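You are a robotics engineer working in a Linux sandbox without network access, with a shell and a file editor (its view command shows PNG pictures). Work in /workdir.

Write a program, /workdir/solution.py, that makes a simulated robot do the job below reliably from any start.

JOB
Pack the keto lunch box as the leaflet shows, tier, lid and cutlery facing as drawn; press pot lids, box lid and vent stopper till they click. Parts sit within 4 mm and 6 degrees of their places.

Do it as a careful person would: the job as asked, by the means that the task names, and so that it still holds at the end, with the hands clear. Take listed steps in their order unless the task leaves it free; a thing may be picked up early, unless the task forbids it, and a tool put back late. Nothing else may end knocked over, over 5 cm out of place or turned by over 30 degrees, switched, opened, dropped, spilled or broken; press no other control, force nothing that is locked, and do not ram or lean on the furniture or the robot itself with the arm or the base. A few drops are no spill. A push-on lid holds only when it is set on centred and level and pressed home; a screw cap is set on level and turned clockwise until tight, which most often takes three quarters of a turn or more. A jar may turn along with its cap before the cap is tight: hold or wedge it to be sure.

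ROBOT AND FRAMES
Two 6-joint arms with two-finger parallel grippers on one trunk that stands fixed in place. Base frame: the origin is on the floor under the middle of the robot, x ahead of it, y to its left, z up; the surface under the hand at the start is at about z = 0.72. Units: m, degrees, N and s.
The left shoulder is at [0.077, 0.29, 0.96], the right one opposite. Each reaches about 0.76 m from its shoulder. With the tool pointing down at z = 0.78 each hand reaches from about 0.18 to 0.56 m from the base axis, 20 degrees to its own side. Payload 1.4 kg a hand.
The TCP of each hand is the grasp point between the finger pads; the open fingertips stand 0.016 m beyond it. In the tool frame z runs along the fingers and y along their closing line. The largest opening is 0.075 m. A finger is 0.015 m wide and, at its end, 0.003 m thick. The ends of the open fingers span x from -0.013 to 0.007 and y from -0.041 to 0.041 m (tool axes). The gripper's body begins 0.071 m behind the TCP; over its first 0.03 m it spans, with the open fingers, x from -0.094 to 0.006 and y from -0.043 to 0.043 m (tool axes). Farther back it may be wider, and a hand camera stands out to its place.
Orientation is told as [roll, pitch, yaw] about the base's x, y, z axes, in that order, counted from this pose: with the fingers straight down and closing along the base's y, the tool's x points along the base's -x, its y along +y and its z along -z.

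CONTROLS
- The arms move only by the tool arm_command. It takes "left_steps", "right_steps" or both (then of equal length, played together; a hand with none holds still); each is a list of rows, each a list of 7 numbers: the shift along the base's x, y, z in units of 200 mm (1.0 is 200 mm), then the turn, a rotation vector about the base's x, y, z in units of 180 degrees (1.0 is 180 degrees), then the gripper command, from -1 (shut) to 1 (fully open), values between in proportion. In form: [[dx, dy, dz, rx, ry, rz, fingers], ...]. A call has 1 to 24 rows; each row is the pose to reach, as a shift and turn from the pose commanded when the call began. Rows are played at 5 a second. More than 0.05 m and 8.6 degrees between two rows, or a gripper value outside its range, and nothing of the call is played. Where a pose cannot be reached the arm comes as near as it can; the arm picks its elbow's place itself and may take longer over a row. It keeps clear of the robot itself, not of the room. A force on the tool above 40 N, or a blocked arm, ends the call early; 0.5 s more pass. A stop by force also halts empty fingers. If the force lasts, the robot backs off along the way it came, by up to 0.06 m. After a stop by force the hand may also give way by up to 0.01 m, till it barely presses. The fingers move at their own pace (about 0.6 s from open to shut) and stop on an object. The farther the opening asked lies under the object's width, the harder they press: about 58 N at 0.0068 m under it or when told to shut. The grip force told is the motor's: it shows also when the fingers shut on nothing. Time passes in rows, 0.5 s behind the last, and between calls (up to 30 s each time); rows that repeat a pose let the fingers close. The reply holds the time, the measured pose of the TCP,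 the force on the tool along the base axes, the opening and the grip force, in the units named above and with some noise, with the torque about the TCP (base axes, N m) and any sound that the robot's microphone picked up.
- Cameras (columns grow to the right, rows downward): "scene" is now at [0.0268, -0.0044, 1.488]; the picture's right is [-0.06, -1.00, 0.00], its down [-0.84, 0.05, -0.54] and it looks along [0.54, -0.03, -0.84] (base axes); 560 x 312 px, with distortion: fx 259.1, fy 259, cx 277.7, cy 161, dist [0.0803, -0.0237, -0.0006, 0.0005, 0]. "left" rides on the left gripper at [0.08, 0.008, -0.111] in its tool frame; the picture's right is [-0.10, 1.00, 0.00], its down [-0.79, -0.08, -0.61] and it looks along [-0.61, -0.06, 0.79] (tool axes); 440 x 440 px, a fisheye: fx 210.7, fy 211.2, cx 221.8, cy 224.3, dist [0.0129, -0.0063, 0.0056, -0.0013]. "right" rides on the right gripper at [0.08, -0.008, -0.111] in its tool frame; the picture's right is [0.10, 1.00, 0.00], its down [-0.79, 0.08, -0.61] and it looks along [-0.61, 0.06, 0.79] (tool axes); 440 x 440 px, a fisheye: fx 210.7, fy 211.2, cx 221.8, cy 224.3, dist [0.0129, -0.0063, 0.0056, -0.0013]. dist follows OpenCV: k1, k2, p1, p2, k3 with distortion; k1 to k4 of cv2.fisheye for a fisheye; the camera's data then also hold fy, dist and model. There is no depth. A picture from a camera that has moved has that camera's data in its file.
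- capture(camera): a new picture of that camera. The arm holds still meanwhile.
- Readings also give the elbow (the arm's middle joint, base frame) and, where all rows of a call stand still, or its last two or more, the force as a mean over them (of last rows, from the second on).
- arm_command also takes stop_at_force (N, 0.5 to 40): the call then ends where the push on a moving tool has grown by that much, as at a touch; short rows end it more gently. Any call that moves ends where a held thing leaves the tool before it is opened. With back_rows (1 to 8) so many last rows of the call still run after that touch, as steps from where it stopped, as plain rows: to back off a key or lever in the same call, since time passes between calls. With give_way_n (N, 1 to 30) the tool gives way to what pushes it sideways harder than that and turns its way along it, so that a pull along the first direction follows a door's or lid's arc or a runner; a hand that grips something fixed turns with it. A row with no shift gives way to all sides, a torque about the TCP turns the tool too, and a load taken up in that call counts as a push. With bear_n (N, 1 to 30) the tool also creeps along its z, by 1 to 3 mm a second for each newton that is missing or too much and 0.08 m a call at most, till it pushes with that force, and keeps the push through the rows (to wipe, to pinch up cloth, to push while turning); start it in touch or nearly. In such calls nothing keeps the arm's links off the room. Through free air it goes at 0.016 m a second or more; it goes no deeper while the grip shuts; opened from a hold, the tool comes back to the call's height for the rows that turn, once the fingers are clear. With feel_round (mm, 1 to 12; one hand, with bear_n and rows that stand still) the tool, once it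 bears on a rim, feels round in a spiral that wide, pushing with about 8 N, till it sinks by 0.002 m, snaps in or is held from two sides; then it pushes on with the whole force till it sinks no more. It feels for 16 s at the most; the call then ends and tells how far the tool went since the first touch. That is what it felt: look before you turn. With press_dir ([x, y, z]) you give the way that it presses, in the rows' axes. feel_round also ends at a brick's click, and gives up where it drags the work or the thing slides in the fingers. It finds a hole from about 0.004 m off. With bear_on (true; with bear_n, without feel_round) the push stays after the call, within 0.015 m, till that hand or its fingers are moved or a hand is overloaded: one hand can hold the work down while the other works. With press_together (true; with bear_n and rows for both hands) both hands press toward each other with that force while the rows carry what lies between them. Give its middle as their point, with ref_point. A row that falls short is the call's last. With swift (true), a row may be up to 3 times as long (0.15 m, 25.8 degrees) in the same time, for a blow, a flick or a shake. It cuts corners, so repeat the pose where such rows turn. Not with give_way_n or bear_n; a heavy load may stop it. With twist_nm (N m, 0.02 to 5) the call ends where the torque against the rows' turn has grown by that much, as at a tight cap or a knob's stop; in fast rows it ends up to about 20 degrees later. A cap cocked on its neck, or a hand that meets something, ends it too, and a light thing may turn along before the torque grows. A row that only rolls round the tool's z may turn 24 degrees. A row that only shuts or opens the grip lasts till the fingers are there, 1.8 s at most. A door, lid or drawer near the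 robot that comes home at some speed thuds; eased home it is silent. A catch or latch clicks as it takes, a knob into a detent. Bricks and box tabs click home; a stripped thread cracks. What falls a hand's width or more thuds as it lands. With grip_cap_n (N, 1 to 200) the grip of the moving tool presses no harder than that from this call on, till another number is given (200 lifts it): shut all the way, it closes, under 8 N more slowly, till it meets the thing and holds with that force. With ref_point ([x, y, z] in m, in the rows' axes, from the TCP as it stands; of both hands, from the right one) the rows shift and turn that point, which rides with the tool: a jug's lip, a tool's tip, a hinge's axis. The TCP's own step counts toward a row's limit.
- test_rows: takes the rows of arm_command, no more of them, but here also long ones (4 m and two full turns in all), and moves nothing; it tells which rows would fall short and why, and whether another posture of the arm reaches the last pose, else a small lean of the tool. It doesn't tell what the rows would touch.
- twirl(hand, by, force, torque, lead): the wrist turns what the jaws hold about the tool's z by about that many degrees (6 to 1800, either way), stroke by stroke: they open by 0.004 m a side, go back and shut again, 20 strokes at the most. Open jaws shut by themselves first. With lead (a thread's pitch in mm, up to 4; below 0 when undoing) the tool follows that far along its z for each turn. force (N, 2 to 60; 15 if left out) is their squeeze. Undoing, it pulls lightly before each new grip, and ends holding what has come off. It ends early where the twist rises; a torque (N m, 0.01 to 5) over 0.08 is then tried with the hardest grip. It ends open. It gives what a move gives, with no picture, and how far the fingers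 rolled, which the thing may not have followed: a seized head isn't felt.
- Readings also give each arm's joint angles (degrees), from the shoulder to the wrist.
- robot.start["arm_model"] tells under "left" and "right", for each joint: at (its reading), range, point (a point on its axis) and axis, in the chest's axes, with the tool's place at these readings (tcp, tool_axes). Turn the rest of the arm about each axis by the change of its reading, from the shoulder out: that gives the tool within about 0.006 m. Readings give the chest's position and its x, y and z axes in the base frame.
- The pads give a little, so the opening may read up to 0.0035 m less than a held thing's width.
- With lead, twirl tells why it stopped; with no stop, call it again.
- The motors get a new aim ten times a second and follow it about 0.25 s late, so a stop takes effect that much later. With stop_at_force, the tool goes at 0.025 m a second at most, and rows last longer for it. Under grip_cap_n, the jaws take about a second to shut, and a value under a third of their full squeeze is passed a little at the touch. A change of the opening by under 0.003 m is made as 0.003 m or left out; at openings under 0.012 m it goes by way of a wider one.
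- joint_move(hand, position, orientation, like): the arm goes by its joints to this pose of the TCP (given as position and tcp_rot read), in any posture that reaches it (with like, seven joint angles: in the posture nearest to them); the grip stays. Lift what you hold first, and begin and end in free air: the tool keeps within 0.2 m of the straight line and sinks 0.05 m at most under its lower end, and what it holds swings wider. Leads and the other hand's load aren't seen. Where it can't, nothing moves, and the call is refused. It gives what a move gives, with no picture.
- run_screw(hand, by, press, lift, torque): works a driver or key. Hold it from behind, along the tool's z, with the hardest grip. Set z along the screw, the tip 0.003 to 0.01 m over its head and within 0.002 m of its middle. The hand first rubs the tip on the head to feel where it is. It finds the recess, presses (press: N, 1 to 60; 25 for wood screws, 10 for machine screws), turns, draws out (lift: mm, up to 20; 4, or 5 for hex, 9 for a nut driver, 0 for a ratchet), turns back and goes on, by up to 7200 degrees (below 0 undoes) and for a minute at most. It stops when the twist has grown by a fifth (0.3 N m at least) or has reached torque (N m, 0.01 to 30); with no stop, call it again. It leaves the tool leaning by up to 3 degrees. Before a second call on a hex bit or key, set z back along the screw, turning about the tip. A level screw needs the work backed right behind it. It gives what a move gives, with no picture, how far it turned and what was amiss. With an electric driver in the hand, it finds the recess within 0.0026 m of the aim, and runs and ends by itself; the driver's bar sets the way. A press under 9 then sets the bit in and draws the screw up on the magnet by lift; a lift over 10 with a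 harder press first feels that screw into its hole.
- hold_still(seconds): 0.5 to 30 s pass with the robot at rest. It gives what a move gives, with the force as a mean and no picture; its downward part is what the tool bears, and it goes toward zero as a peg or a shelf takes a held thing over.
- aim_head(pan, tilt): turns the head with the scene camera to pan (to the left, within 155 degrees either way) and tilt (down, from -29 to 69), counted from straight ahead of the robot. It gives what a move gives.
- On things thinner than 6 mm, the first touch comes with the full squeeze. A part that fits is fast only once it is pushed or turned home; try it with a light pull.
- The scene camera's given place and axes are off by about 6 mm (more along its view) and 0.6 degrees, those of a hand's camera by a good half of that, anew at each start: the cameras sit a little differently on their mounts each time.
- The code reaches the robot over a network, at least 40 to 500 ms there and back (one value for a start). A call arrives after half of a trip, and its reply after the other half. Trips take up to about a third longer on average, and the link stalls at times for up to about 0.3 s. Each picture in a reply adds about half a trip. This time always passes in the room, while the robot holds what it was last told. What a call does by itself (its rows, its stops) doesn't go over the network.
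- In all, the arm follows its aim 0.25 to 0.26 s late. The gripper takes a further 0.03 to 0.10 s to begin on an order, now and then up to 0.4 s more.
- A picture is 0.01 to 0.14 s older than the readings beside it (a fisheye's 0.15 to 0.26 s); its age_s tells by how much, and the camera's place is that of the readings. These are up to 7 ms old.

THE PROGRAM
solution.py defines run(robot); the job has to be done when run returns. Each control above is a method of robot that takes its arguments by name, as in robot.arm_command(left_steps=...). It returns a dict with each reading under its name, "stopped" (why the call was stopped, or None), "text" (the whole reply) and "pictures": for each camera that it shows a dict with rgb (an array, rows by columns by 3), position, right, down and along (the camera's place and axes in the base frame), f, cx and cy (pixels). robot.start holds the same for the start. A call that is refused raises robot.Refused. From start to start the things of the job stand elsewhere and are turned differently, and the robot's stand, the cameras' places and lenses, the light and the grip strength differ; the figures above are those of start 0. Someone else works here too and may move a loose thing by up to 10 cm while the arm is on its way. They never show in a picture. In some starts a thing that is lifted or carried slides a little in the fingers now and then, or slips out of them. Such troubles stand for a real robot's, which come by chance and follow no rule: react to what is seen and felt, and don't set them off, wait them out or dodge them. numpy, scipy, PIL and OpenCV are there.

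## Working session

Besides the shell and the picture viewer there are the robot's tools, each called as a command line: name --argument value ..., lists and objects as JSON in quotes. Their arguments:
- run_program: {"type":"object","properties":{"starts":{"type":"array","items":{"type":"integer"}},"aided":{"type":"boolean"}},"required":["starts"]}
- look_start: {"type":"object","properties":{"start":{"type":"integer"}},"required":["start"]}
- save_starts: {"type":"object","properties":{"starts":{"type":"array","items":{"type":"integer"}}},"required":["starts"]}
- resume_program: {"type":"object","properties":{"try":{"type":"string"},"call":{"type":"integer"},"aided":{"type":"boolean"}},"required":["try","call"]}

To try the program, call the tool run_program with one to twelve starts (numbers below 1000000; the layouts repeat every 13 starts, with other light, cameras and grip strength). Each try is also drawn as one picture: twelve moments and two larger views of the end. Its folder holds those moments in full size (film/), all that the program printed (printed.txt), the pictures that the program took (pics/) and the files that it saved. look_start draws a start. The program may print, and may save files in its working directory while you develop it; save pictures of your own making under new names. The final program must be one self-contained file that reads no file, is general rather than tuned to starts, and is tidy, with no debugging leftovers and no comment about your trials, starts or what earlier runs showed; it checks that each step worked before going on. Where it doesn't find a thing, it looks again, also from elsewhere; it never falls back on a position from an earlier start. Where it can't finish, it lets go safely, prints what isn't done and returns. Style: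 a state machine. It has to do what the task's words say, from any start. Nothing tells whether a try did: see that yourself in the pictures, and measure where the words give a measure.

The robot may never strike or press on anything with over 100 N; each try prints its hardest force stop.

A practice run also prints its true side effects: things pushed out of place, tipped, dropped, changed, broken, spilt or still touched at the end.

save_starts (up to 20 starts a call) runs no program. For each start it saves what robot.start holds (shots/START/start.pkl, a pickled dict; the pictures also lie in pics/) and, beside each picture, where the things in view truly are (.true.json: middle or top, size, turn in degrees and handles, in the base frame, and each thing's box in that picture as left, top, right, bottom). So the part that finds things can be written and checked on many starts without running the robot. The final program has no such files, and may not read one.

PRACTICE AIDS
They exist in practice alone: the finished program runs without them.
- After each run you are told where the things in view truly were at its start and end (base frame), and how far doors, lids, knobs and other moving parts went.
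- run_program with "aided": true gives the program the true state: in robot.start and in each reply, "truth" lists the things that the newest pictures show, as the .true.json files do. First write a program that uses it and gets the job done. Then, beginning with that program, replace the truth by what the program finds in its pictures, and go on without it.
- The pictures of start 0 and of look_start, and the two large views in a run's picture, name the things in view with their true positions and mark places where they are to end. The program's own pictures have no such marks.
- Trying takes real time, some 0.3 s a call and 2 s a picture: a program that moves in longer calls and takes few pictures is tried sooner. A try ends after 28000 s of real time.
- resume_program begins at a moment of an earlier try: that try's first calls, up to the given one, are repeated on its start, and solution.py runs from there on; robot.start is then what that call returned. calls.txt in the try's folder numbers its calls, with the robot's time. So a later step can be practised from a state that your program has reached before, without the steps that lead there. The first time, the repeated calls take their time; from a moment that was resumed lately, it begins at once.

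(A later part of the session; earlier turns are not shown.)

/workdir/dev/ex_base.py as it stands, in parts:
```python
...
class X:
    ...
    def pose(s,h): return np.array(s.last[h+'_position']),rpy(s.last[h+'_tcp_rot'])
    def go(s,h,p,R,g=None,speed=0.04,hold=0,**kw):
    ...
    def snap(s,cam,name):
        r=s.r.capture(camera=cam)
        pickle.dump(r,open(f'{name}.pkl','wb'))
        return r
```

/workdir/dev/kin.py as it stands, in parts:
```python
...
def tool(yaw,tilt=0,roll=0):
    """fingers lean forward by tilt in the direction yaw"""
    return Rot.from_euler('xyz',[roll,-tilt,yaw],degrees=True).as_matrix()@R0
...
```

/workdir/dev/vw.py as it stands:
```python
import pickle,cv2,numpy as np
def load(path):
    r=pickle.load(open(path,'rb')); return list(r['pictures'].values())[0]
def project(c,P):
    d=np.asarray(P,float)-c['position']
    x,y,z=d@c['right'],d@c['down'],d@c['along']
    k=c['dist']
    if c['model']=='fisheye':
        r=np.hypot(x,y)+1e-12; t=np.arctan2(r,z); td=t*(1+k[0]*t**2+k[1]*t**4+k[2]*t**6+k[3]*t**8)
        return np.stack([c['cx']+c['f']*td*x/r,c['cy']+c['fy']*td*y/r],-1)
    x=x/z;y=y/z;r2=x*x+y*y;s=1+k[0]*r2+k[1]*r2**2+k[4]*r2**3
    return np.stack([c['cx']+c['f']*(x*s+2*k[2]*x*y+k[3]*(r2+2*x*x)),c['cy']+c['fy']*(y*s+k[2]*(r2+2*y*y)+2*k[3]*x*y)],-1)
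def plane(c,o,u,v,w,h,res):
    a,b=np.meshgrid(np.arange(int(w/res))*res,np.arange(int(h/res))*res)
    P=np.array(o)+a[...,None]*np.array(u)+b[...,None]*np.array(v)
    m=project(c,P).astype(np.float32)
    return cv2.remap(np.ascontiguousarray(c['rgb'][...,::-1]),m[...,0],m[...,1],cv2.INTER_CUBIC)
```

View /workdir/v/a.png

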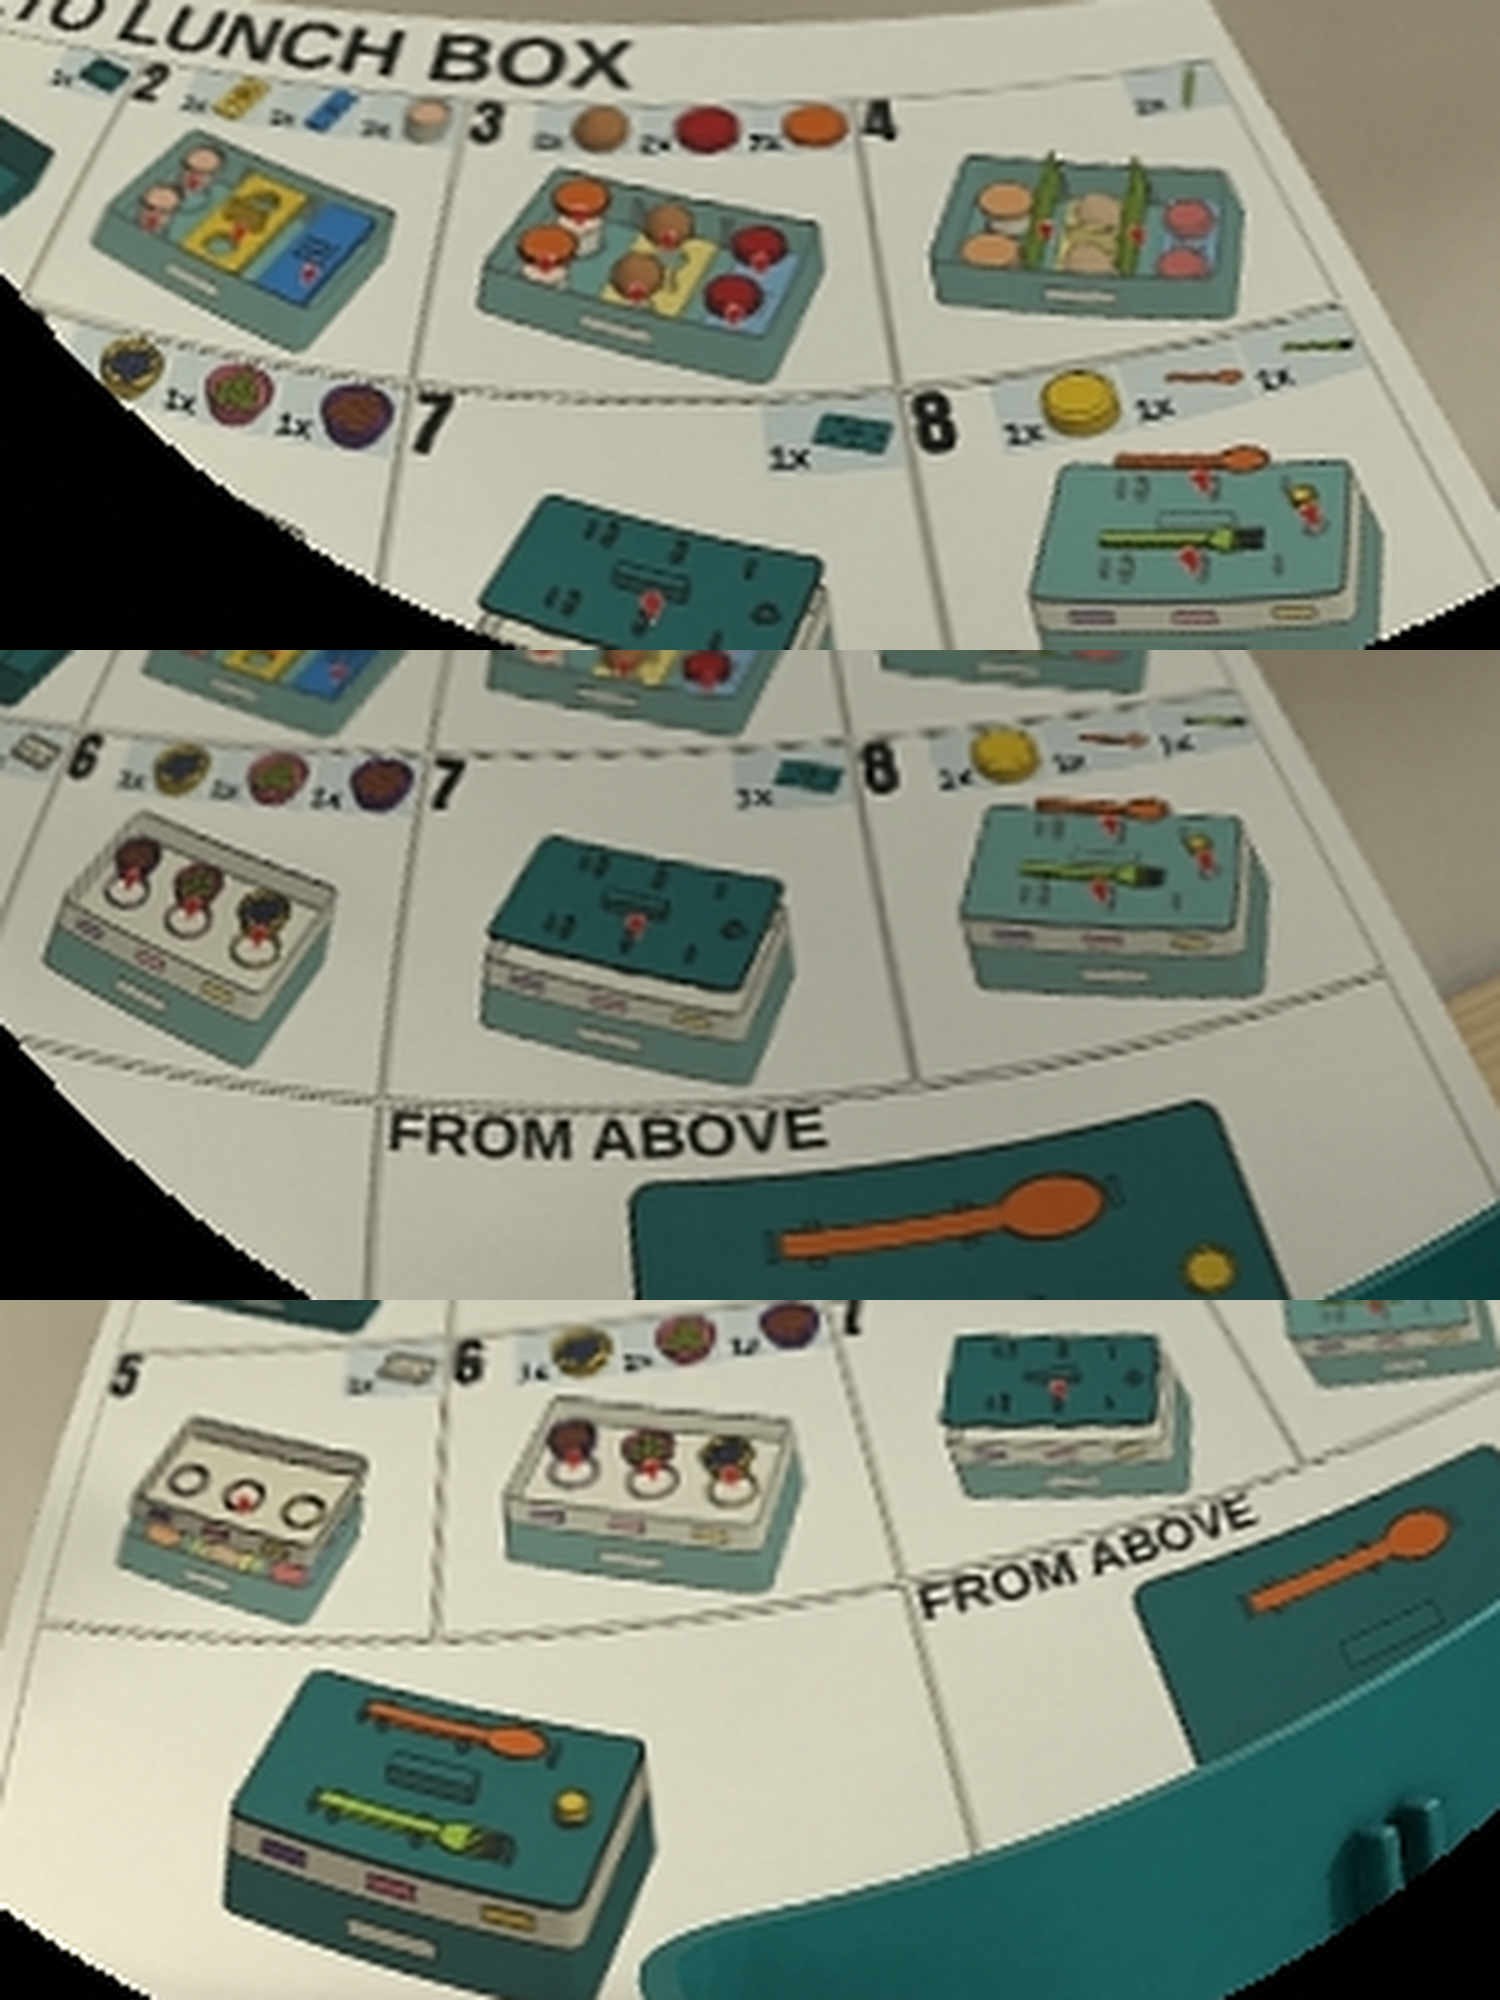

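```bash
cd /workdir/dev; python3 -c "
from vw import *
def g(n): return cv2.resize(load(f'../runs/003_start0/{n}.pkl')['rgb'][::-1,::-1,::-1][130:].copy(),None,fx=2,fy=2,interpolation=cv2.INTER_CUBIC)
ims=[g(n) for n in ['l9','l11','l12','l14','l15','l16']]
cv2.imwrite('../v/a.png',np.vstack([np.hstack(ims[i:i+2]) for i in (0,2,4)]))
ims=[g(n) for n in ['r1','r2','r4','r5','r6','r7']]
cv2.imwrite('../v/b.png',np.vstack([np.hstack(ims[i:i+2]) for i in (0,2,4)]))
"
```

```text
(no output)
```

View /workdir/v/a.png

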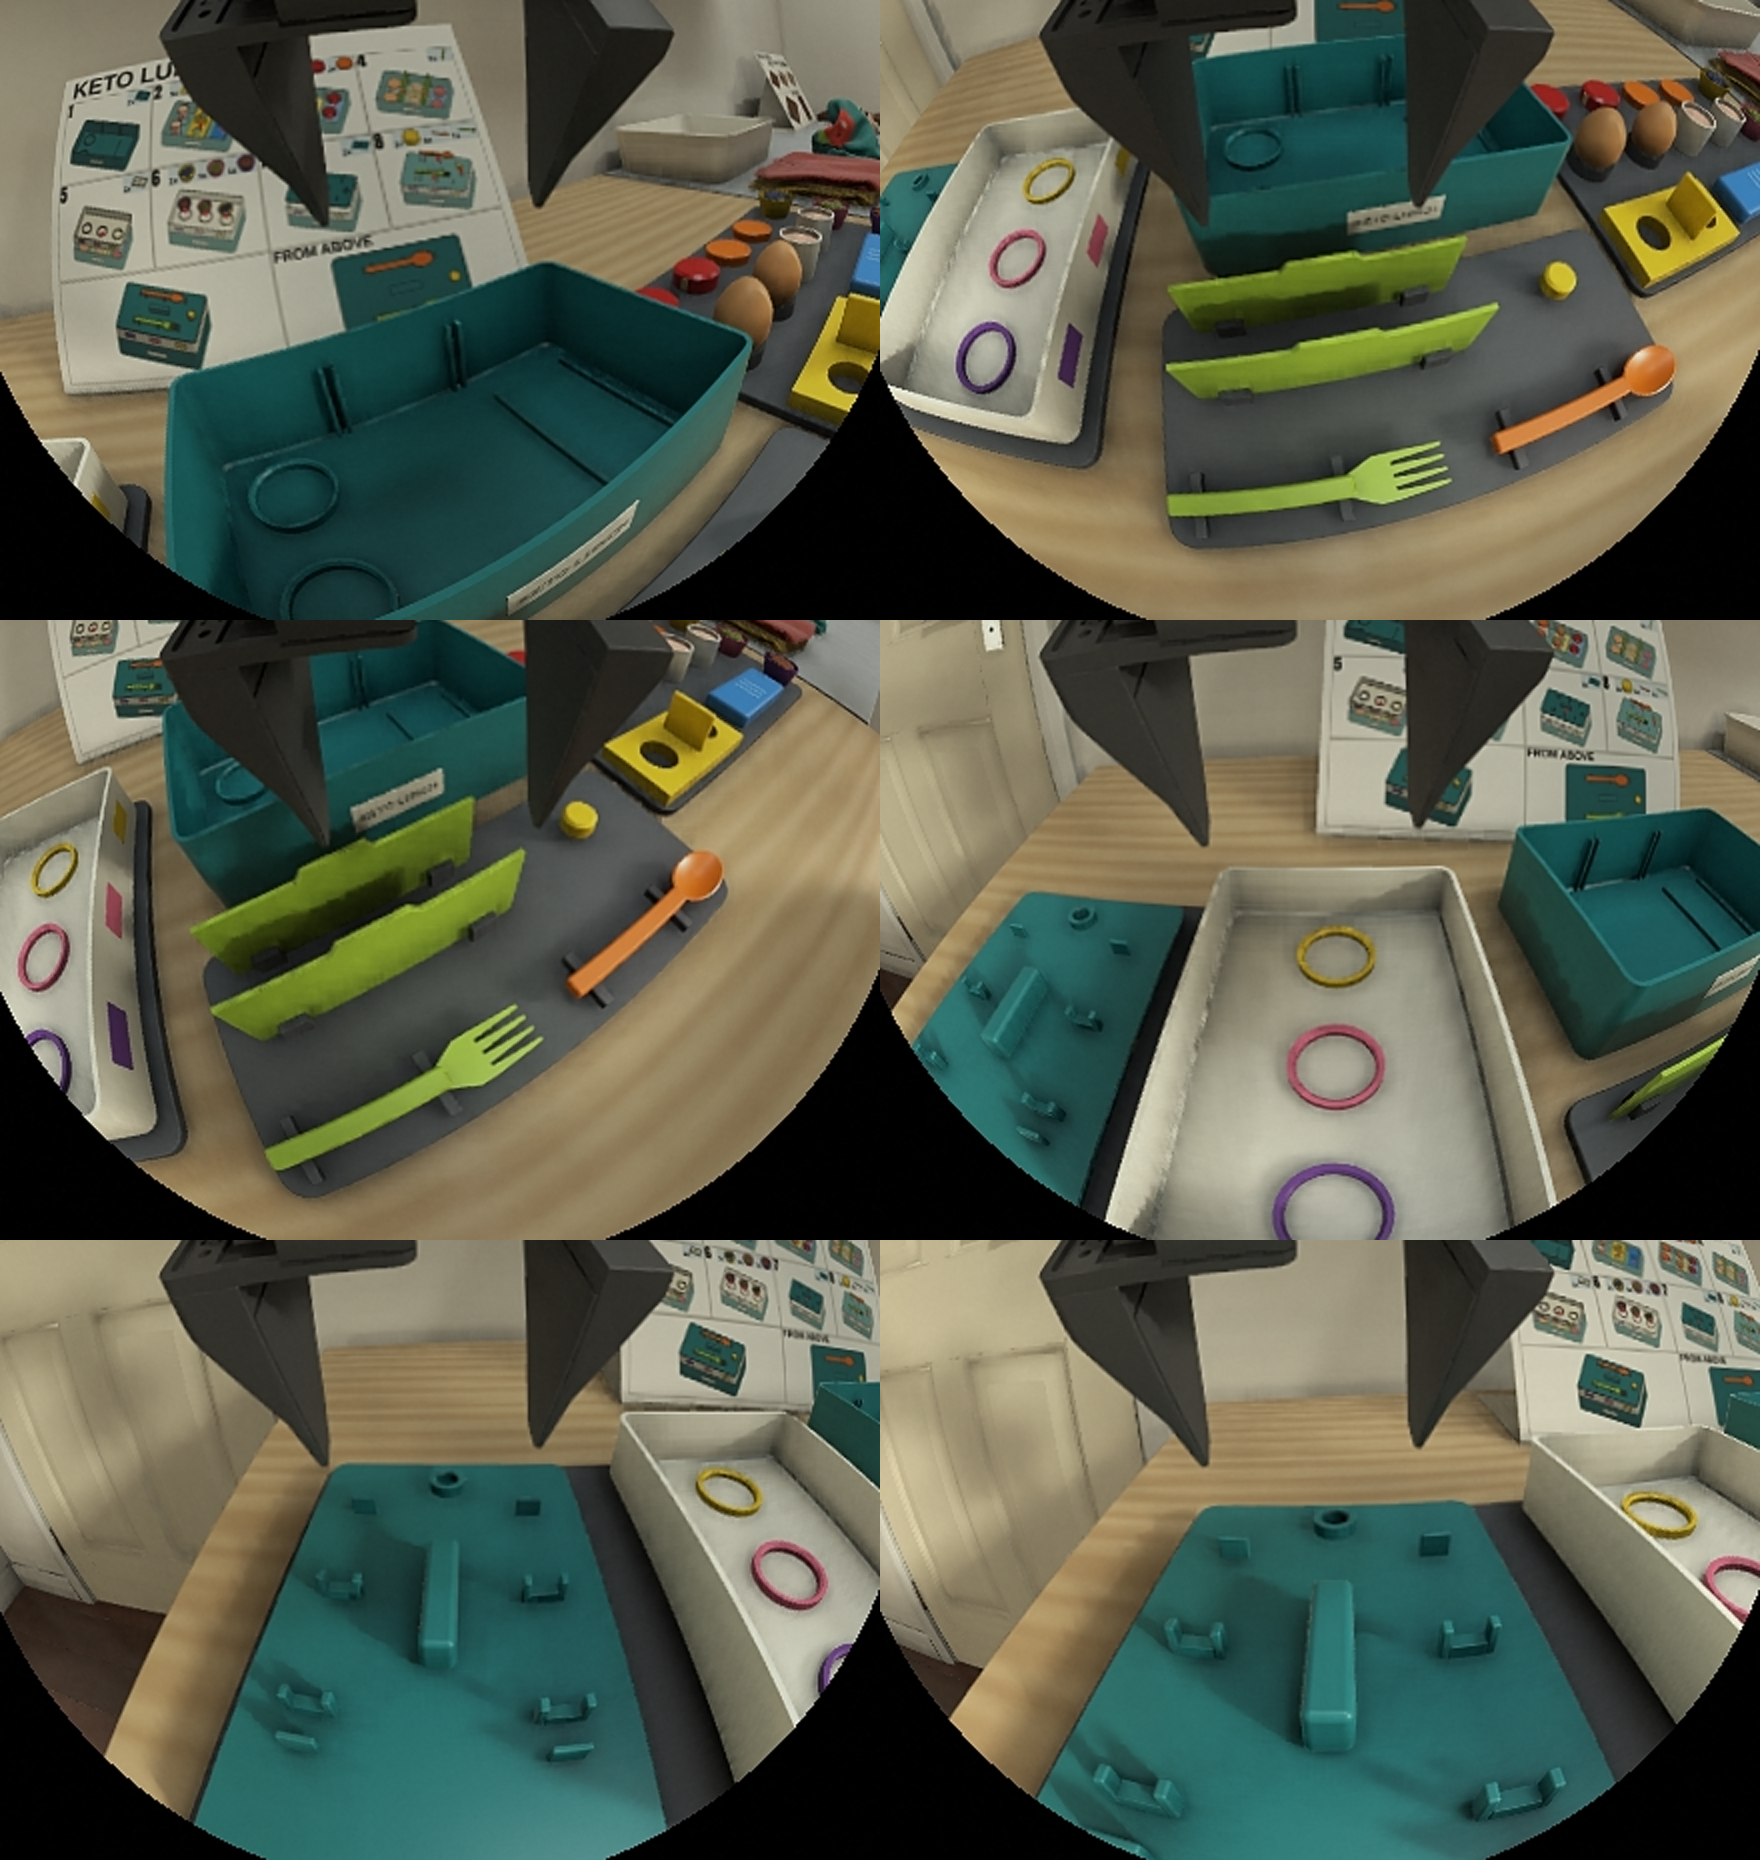

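View /workdir/v/b.png

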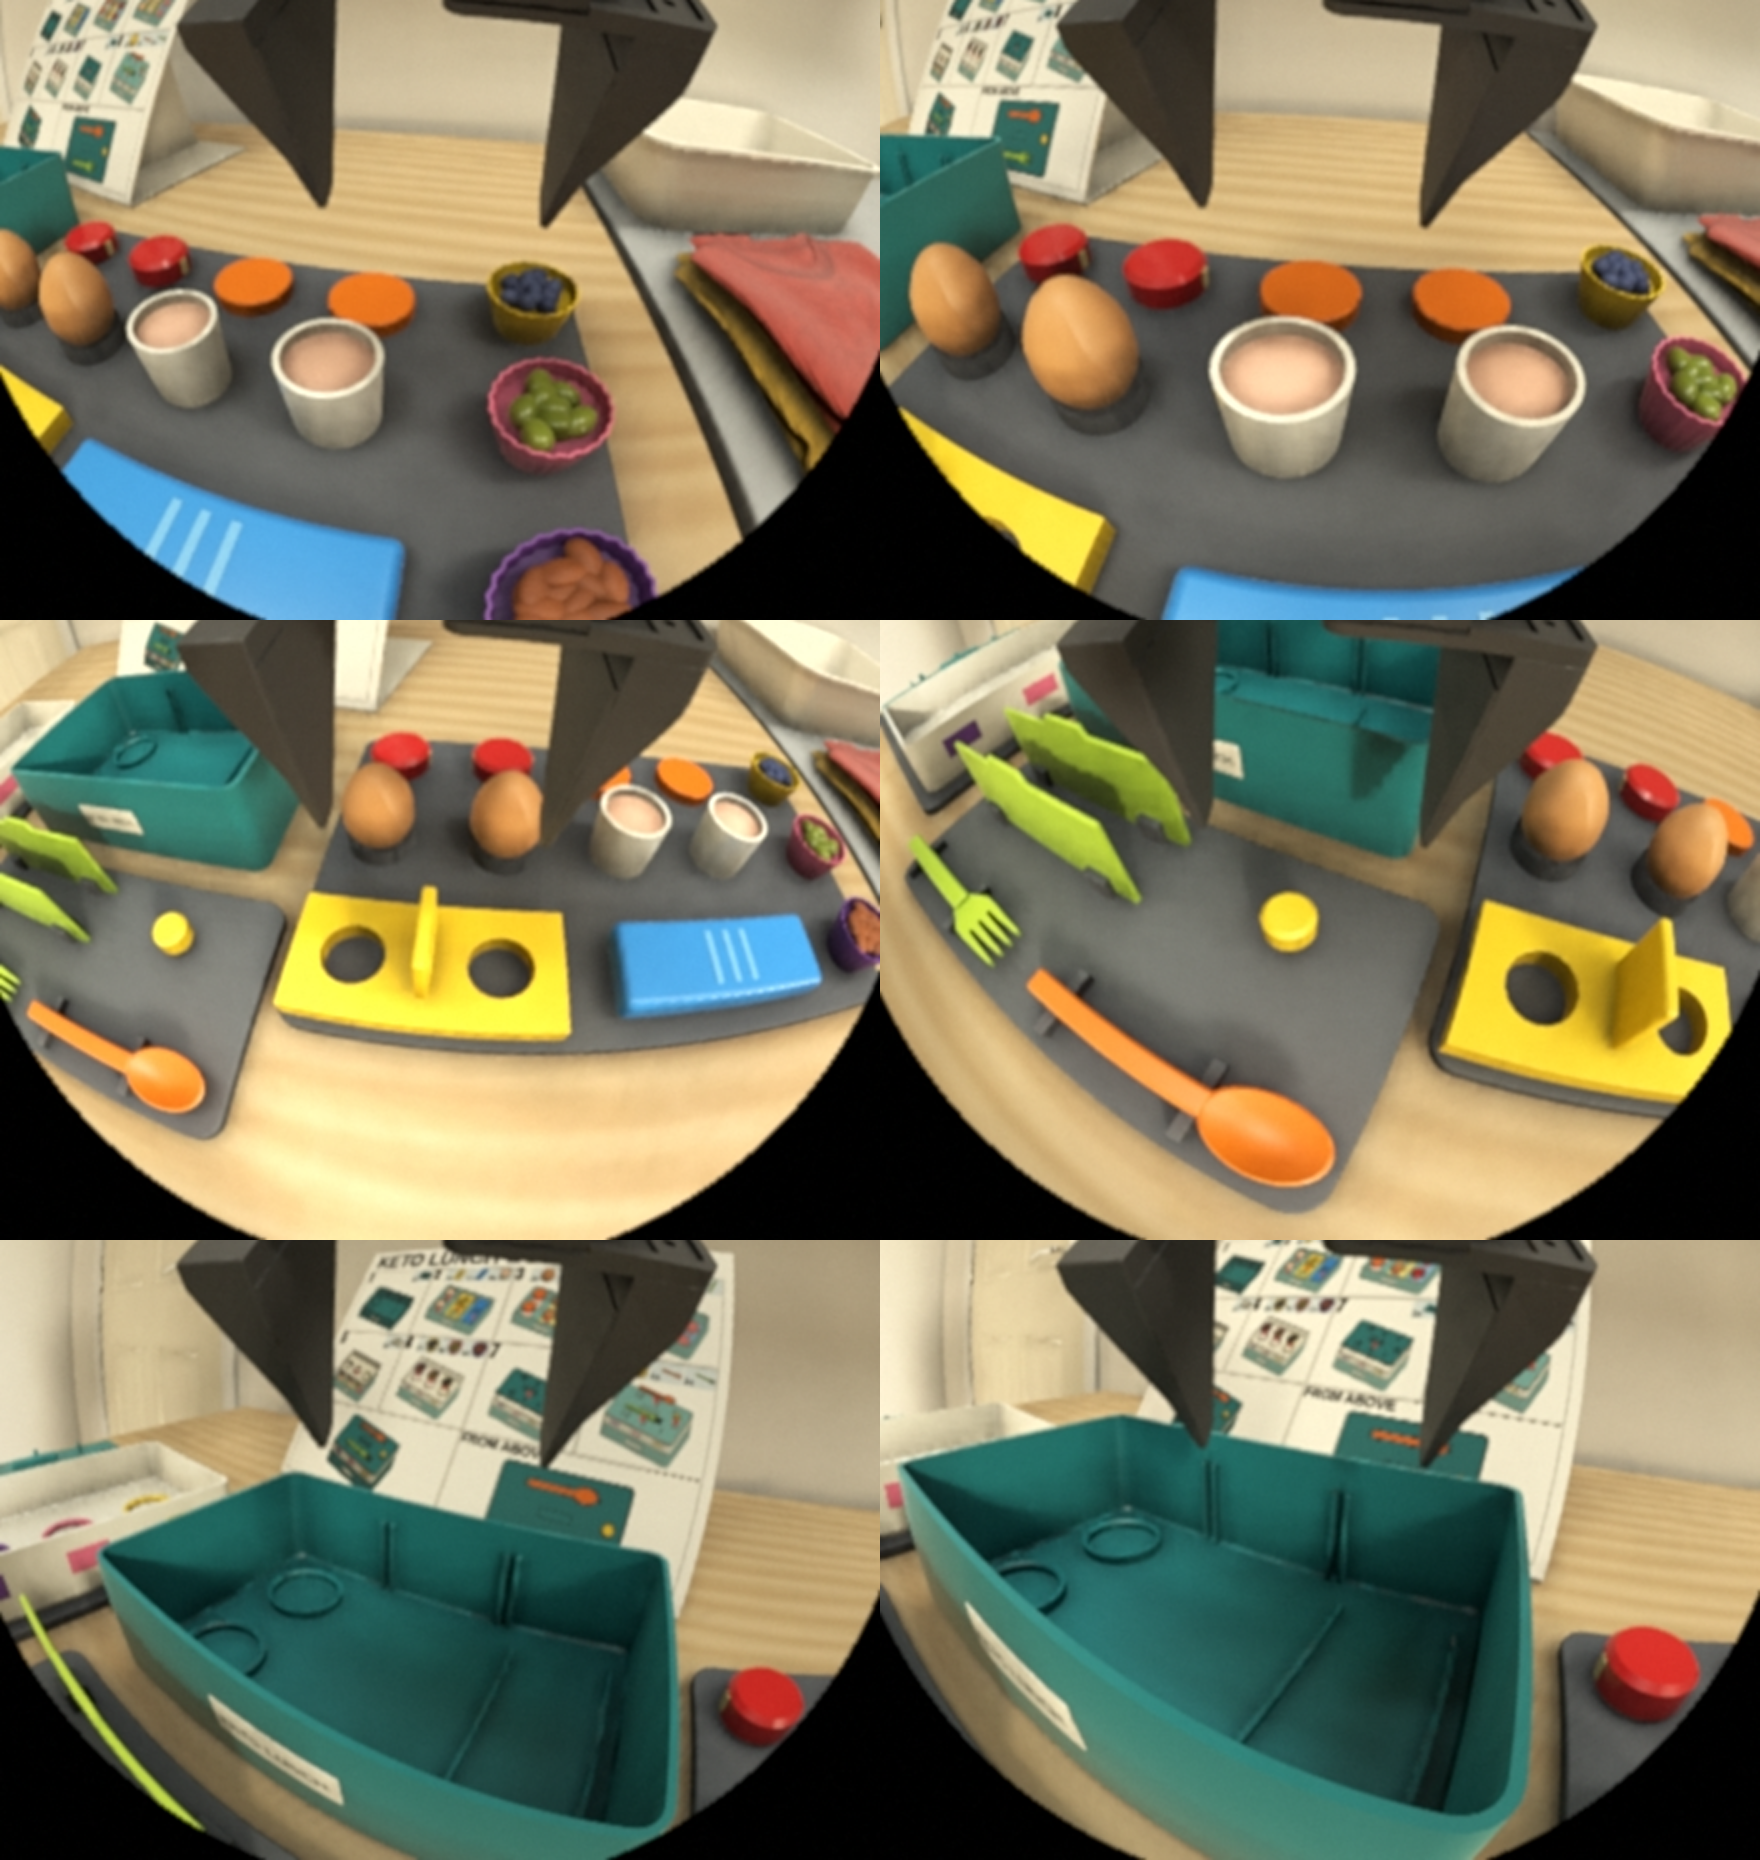

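```bash
cd /workdir
cd dev; cat > ex2.py <<'EOF'
def run(robot):
    x=X(robot)
    x.go('left',[0.28,0.45,0.98],tool(0,0))
    x.snap('scene','s0')
    x.go('right',[0.5,-0.2,0.9],tool(20,30),g=-1)
    x.go('right',[0.59,-0.11,0.84],tool(20,30),hold=2)
    x.go('right',[0.59,-0.11,0.775],tool(20,30),hold=2,speed=0.02)
    x.snap('right','r0')
    for i in range(8):
        r=x.go('right',[0.59,-0.15-0.008*i,0.775],tool(20,30),hold=2,speed=0.01)
    print(r['text'])
    x.snap('scene','s1')
    x.snap('right','r1')
    x.go('right',[0.59,-0.13,0.775],tool(20,30),hold=2,speed=0.02)
    x.go('right',[0.59,-0.13,0.86],tool(20,30),hold=2)
    x.go('right',[0.35,-0.45,0.95],tool(0,0),hold=2)
    x.snap('scene','s2')
    print(robot.test_rows(right_steps=[[2,0,0,0,0,0,1]]))
    r=x.go('right',[0.6,-0.45,0.9],tool(0,0),hold=2); print(r['text'])
EOF
cat kin.py ex_base.py ex2.py > ../solution.py
```

```text
(no output)
```

run_program --starts '[0]'

```text
start 0: the program ran to its end; ended at 28 s after 22 calls; force stops 0; side effects: none; picture: runs/004_start0/film.png
truly, at the start (base frame, m): upper tier middle [0.549, 0.213, 0.752], turned -5.0 degrees; dip pot middle [0.56, -0.394, 0.748], turned -90.0 degrees; hard boiled egg middle [0.56, -0.242, 0.758], turned -90.0 degrees; hard boiled egg middle [0.56, -0.318, 0.758], turned -90.0 degrees; dip pot middle [0.56, -0.47, 0.748], turned -90.0 degrees; waxed cheese round middle [0.637, -0.242, 0.737], turned -90.0 degrees; waxed cheese round middle [0.637, -0.318, 0.737], turned -90.0 degrees; almond cup middle [0.475, -0.56, 0.742], turned -90.0 degrees; lunch fork middle [0.388, 0.028, 0.739], turned -90.0 degrees; lunch spoon middle [0.388, -0.128, 0.739], turned -90.0 degrees; divider middle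 [0.446, 0.002, 0.758], turned -90.0 degrees; divider middle [0.486, 0.002, 0.758], turned -90.0 degrees; ice pack middle [0.475, -0.442, 0.737], turned 0.0 degrees; egg cradle middle [0.474, -0.28, 0.752], turned 0.0 degrees; olive cup middle [0.555, -0.56, 0.742], turned -90.0 degrees; blueberry cup middle [0.635, -0.56, 0.742], turned -90.0 degrees
truly, at the end (base frame, m): upper tier middle [0.549, 0.213, 0.752], turned -5.0 degrees; dip pot middle [0.56, -0.394, 0.748], turned -90.0 degrees; hard boiled egg middle [0.56, -0.242, 0.758], turned -90.0 degrees; hard boiled egg middle [0.56, -0.318, 0.758], turned -90.0 degrees; dip pot middle [0.56, -0.47, 0.748], turned -90.0 degrees; waxed cheese round middle [0.637, -0.242, 0.737], turned -90.0 degrees; waxed cheese round middle [0.637, -0.318, 0.737], turned -90.0 degrees; almond cup middle [0.475, -0.56, 0.742], turned -90.0 degrees; lunch fork middle [0.388, 0.028, 0.739], turned -90.0 degrees; lunch spoon middle [0.388, -0.128, 0.739], turned -90.0 degrees; divider middle [0.446, 0.002, 0.758], turned -90.0 degrees; divider middle [0.486, 0.002, 0.758], turned -90.0 degrees; ice pack middle [0.475, -0.442, 0.737], turned 0.0 degrees; egg cradle middle [0.474, -0.28, 0.752], turned 0.0 degrees; olive cup middle [0.555, -0.56, 0.742], turned -90.0 degrees; blueberry cup middle [0.635, -0.56, 0.742], turned -90.0 degrees
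8, -1.55]
left_ft_torque: [0.11, 0.02, 0.03]
left_gripper_width: 0.075
left_finger_force: 0.1
left_joint angles: [-30.1, 6.4, 0.0, 97.8, 75.5, 90.5, -29.9]
left_elbow: [0.1032, 0.325, 1.222]
right_position: [0.5917, -0.1862, 0.777]
right_tcp_rot: [2.4, -31.5, 20.0]
right_force: [5.9, 4.6, 0.2]
right_mean force: [6.93, 4.68, -0.7]
right_ft_torque: [-0.07, 0.04, -0.09]
right_gripper_width: 0.0
right_finger_force: 39.5
right_joint angles: [10.5, 53.5, 0.0, 76.6, 19.2, 82.7, -8.2]
right_elbow: [0.2881, -0.258, 1.1171]
right joints allow a turn about the tool's z of: [130.0, -110.0]
chest position: [-0.0001, 0.0002, 0.9599]
chest axes: [[1.0, 0.0, 0.0], [0.0, 1.0, -0.0001], [0.0, 0.0001, 1.0]]
head pan, tilt: [-3.4, 57.2]
right t 21.2 to [ 0.59  -0.13   0.775] err mm [-1.7 -0.8  5.8] deg [ 0.6 -0.6  0.3] F [-5.6, -2.2, 0.5] w 0.0 []
right t 22.8 to [ 0.59 -0.13  0.86] err mm [-3.6 -1.9 -9.5] deg [0.  1.  0.2] F [-0.5, -0.2, -1.9] w 0.0 []
right t 26.0 to [ 0.35 -0.45  0.95] err mm [-2.2  2.5 -7.5] deg [ 0.7  0.9 -0.1] F [-0.4, 0.0, -2.2] w 0.0 []
{'stopped': None, 'text': 'right hand would fall short: row 1 (row 1: joint 4 at its end (1 is at the shoulder); short by 0.295 m and 0.0 degrees; no clear posture reaches the last pose from here)', 'right hand would fall short': 'row 1 (row 1: joint 4 at its end (1 is at the shoulder); short by 0.295 m and 0.0 degrees; no clear posture reaches the last pose from here)', 'pictures': {}}
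right t 27.6 to [ 0.6  -0.45  0.9 ] err mm [-123.8   -3.5   27.6] deg [-0.2 -1.2  0.4] F [-8.0, 2.2, -1.5] w 0.0 []
t: 27.6
left_position: [0.2777, 0.4531, 0.9806]
left_tcp_rot: [0.6, -0.1, 0.2]
left_force: [-2.0, -1.9, -1.4]
left_ft_torque: [0.07, 0.03, 0.07]
left_gripper_width: 0.075
left_finger_force: 0.0
left_joint angles: [-30.1, 6.4, 0.0, 97.7, 75.5, 90.5, -29.9]
left_elbow: [0.1032, 0.325, 1.222]
right_position: [0.4762, -0.4535, 0.9276]
right_tcp_rot: [-0.2, -1.2, 0.4]
right_force: [-8.0, 2.2, -1.5]
right_ft_torque: [0.02, -0.02, 0.04]
right_gripper_width: 0.0
right_finger_force: 39.8
right_joint angles: [-18.5, 54.0, 0.0, 37.5, 87.3, 89.8, -18.9]
right_elbow: [0.2823, -0.374, 1.1149]
right hand out of reach, approached as far as the arm can: row 4 (row 4: joint 4 at its end (1 is at the shoulder); short by 0.015 m and 0.0 degrees)
right joints allow a turn about the tool's z of: [140.0, -100.0]
chest position: [-0.0001, 0.0001, 0.9599]
chest axes: [[1.0, 0.0, 0.0], [0.0, 1.0, 0.0], [0.0, 0.0, 1.0]]
head pan, tilt: [-3.4, 57.2]
```

```bash
cd /workdir/dev; head -13 ../runs/004_start0/printed.txt; python3 -c "
from vw import *
def g(n): return cv2.resize(load(f'../runs/004_start0/{n}.pkl')['rgb'][90:210,150:400,::-1].copy(),None,fx=3,fy=3,interpolation=cv2.INTER_CUBIC)
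cv2.imwrite('../v/a.png',np.hstack([g('s0'),g('s2')]))
"
```

```text
left t 2.4 to [0.28 0.45 0.98] err mm [-3.2  2.5  0.1] deg [0.6 0.2 0.2] F [-4.4, -2.9, -3.7] w 0.075 []
right t 5.3 to [ 0.5 -0.2  0.9] err mm [-5.1 -2.5 -0.1] deg [0.3 0.2 0.1] F [-9.4, -2.6, -0.5] w 0.0 []
right t 7.1 to [ 0.59 -0.11  0.84] err mm [-2.  -0.8  7.3] deg [ 0.6 -0.5  0.2] F [-7.4, -3.2, -0.7] w 0.0 []
right t 8.9 to [ 0.59  -0.11   0.775] err mm [ 1.5  0.7 11.9] deg [ 0.6 -0.6  0.2] F [0.6, 0.5, 2.0] w 0.0 []
right t 10.8 to [ 0.59  -0.15   0.775] err mm [-4.3  2.1 -8.9] deg [-0.2  1.2 -0.3] F [6.3, 2.0, -0.8] w 0.0 []
right t 12.0 to [ 0.59  -0.158  0.775] err mm [-3.6  7.9 -6.5] deg [0.5 0.9 0.2] F [6.1, 3.7, -0.8] w 0.0 []
right t 13.2 to [ 0.59  -0.166  0.775] err mm [-2.9 12.4 -4.5] deg [1.3 0.6 0.7] F [6.3, 3.7, -0.1] w 0.0 []
right t 14.4 to [ 0.59  -0.174  0.775] err mm [-1.7 15.7 -2.4] deg [1.8 0.3 1. ] F [6.0, 3.2, -0.5] w 0.0 []
right t 15.6 to [ 0.59  -0.182  0.775] err mm [-0.5 16.9 -1.6] deg [2.  0.1 1. ] F [6.2, 4.7, -1.6] w 0.0 []
right t 16.8 to [ 0.59  -0.19   0.775] err mm [ 0.  20.   0.1] deg [ 2.3 -0.3  1.2] F [6.2, 4.6, 0.1] w 0.0 []
right t 17.9 to [ 0.59  -0.198  0.775] err mm [ 1.1 18.1  0.8] deg [ 2.3 -0.5  1.1] F [6.1, 4.7, -0.4] w 0.0 []
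right t 19.1 to [ 0.59  -0.206  0.775] err mm [ 1.7 19.8  2. ] deg [ 2.5 -0.7  1.2] F [5.9, 4.6, 0.2] w 0.0 []
t: 19.1
```

View /workdir/v/a.png

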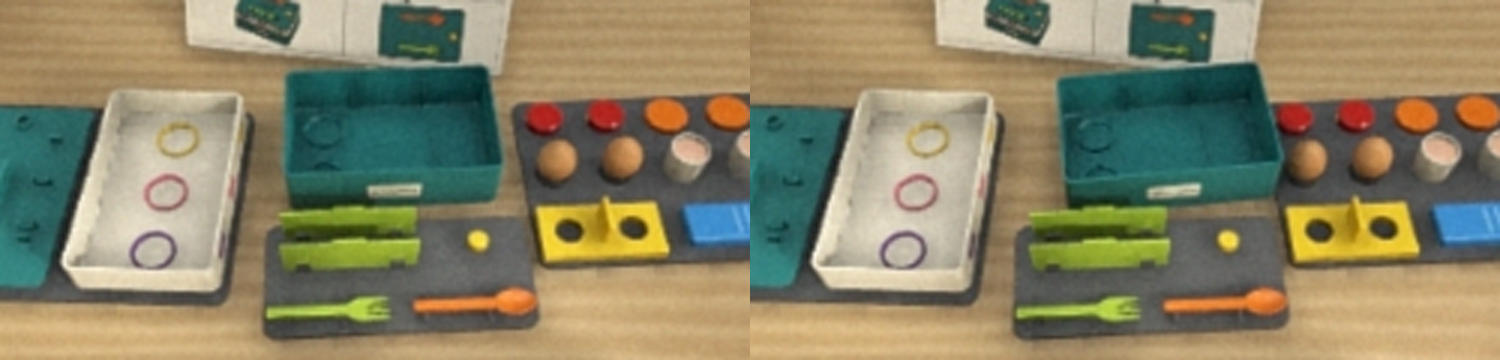

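```bash
cd /workdir/dev; cat > t2.py <<'EOF'
from vw import *
ims=[]
for s in range(13):
    c=pickle.load(open(f'../shots/{s}/start.pkl','rb'))['pictures']['scene']
    im=plane(c,[0.85,0.6,0.72],[0,-1,0],[-1,0,0],1.4,0.7,0.0025)
    for x in np.arange(0.2,0.85,0.1): cv2.line(im,(0,int((0.85-x)/0.0025)),(560,int((0.85-x)/0.0025)),(255,255,255) if abs(x-0.3)>0.01 else (0,0,255),1)
    cv2.putText(im,str(s),(5,20),0,0.7,(0,255,255),2)
    ims.append(im)
ims+= [ims[0]*0]*2
cv2.imwrite('../v/a.png',np.vstack([np.hstack(ims[i:i+3]) for i in range(0,15,3)]))
EOF
python3 t2.py
cat > ex3.py <<'EOF'
def run(robot):
    x=X(robot)
    x.go('left',[0.28,0.45,0.98],tool(0,0))
    x.go('right',[0.5,-0.2,0.9],tool(0,30),g=0)
    x.go('right',[0.6,-0.168,0.83],tool(0,30),hold=2)
    x.snap('right','r0')
    x.go('right',[0.6,-0.168,0.762],tool(0,30),hold=2,speed=0.02)
    x.snap('right','r1')
    r=x.go('right',[0.6,-0.168,0.762],tool(0,30),g=-1,hold=4); print(r['right_mean force'],r['right_ft_torque'])
    x.snap('right','r2')
    r=x.go('right',[0.57,-0.168,0.9],tool(0,30),hold=4,speed=0.02); print(r['right_mean force'],r['right_ft_torque'])
    x.snap('right','r3');x.snap('scene','s1')
    r=x.go('right',[0.34,-0.46,0.9],tool(0,30),hold=4,speed=0.02); print(r['right_mean force'],r['right_ft_torque'])
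    r=x.go('right',[0.335,-0.46,0.80],tool(0,30),hold=4,speed=0.02); print(r['right_mean force'],r['right_ft_torque'])
    x.snap('right','r4');x.snap('scene','s2')
    r=x.go('right',[0.335,-0.46,0.76],tool(0,30),hold=4,speed=0.01); print(r['right_mean force'],r['right_ft_torque'])
    r=x.go('right',[0.335,-0.46,0.76],tool(0,30),g=-.4,hold=4,speed=0.01)
    r=x.go('right',[0.335,-0.46,0.9],tool(0,30),hold=4,speed=0.02)
    x.go('right',[0.3,-0.6,0.95],tool(0,0),g=1)
    x.snap('scene','s3')
EOF
cat kin.py ex_base.py ex3.py > ../solution.py
```

```text
(no output)
```

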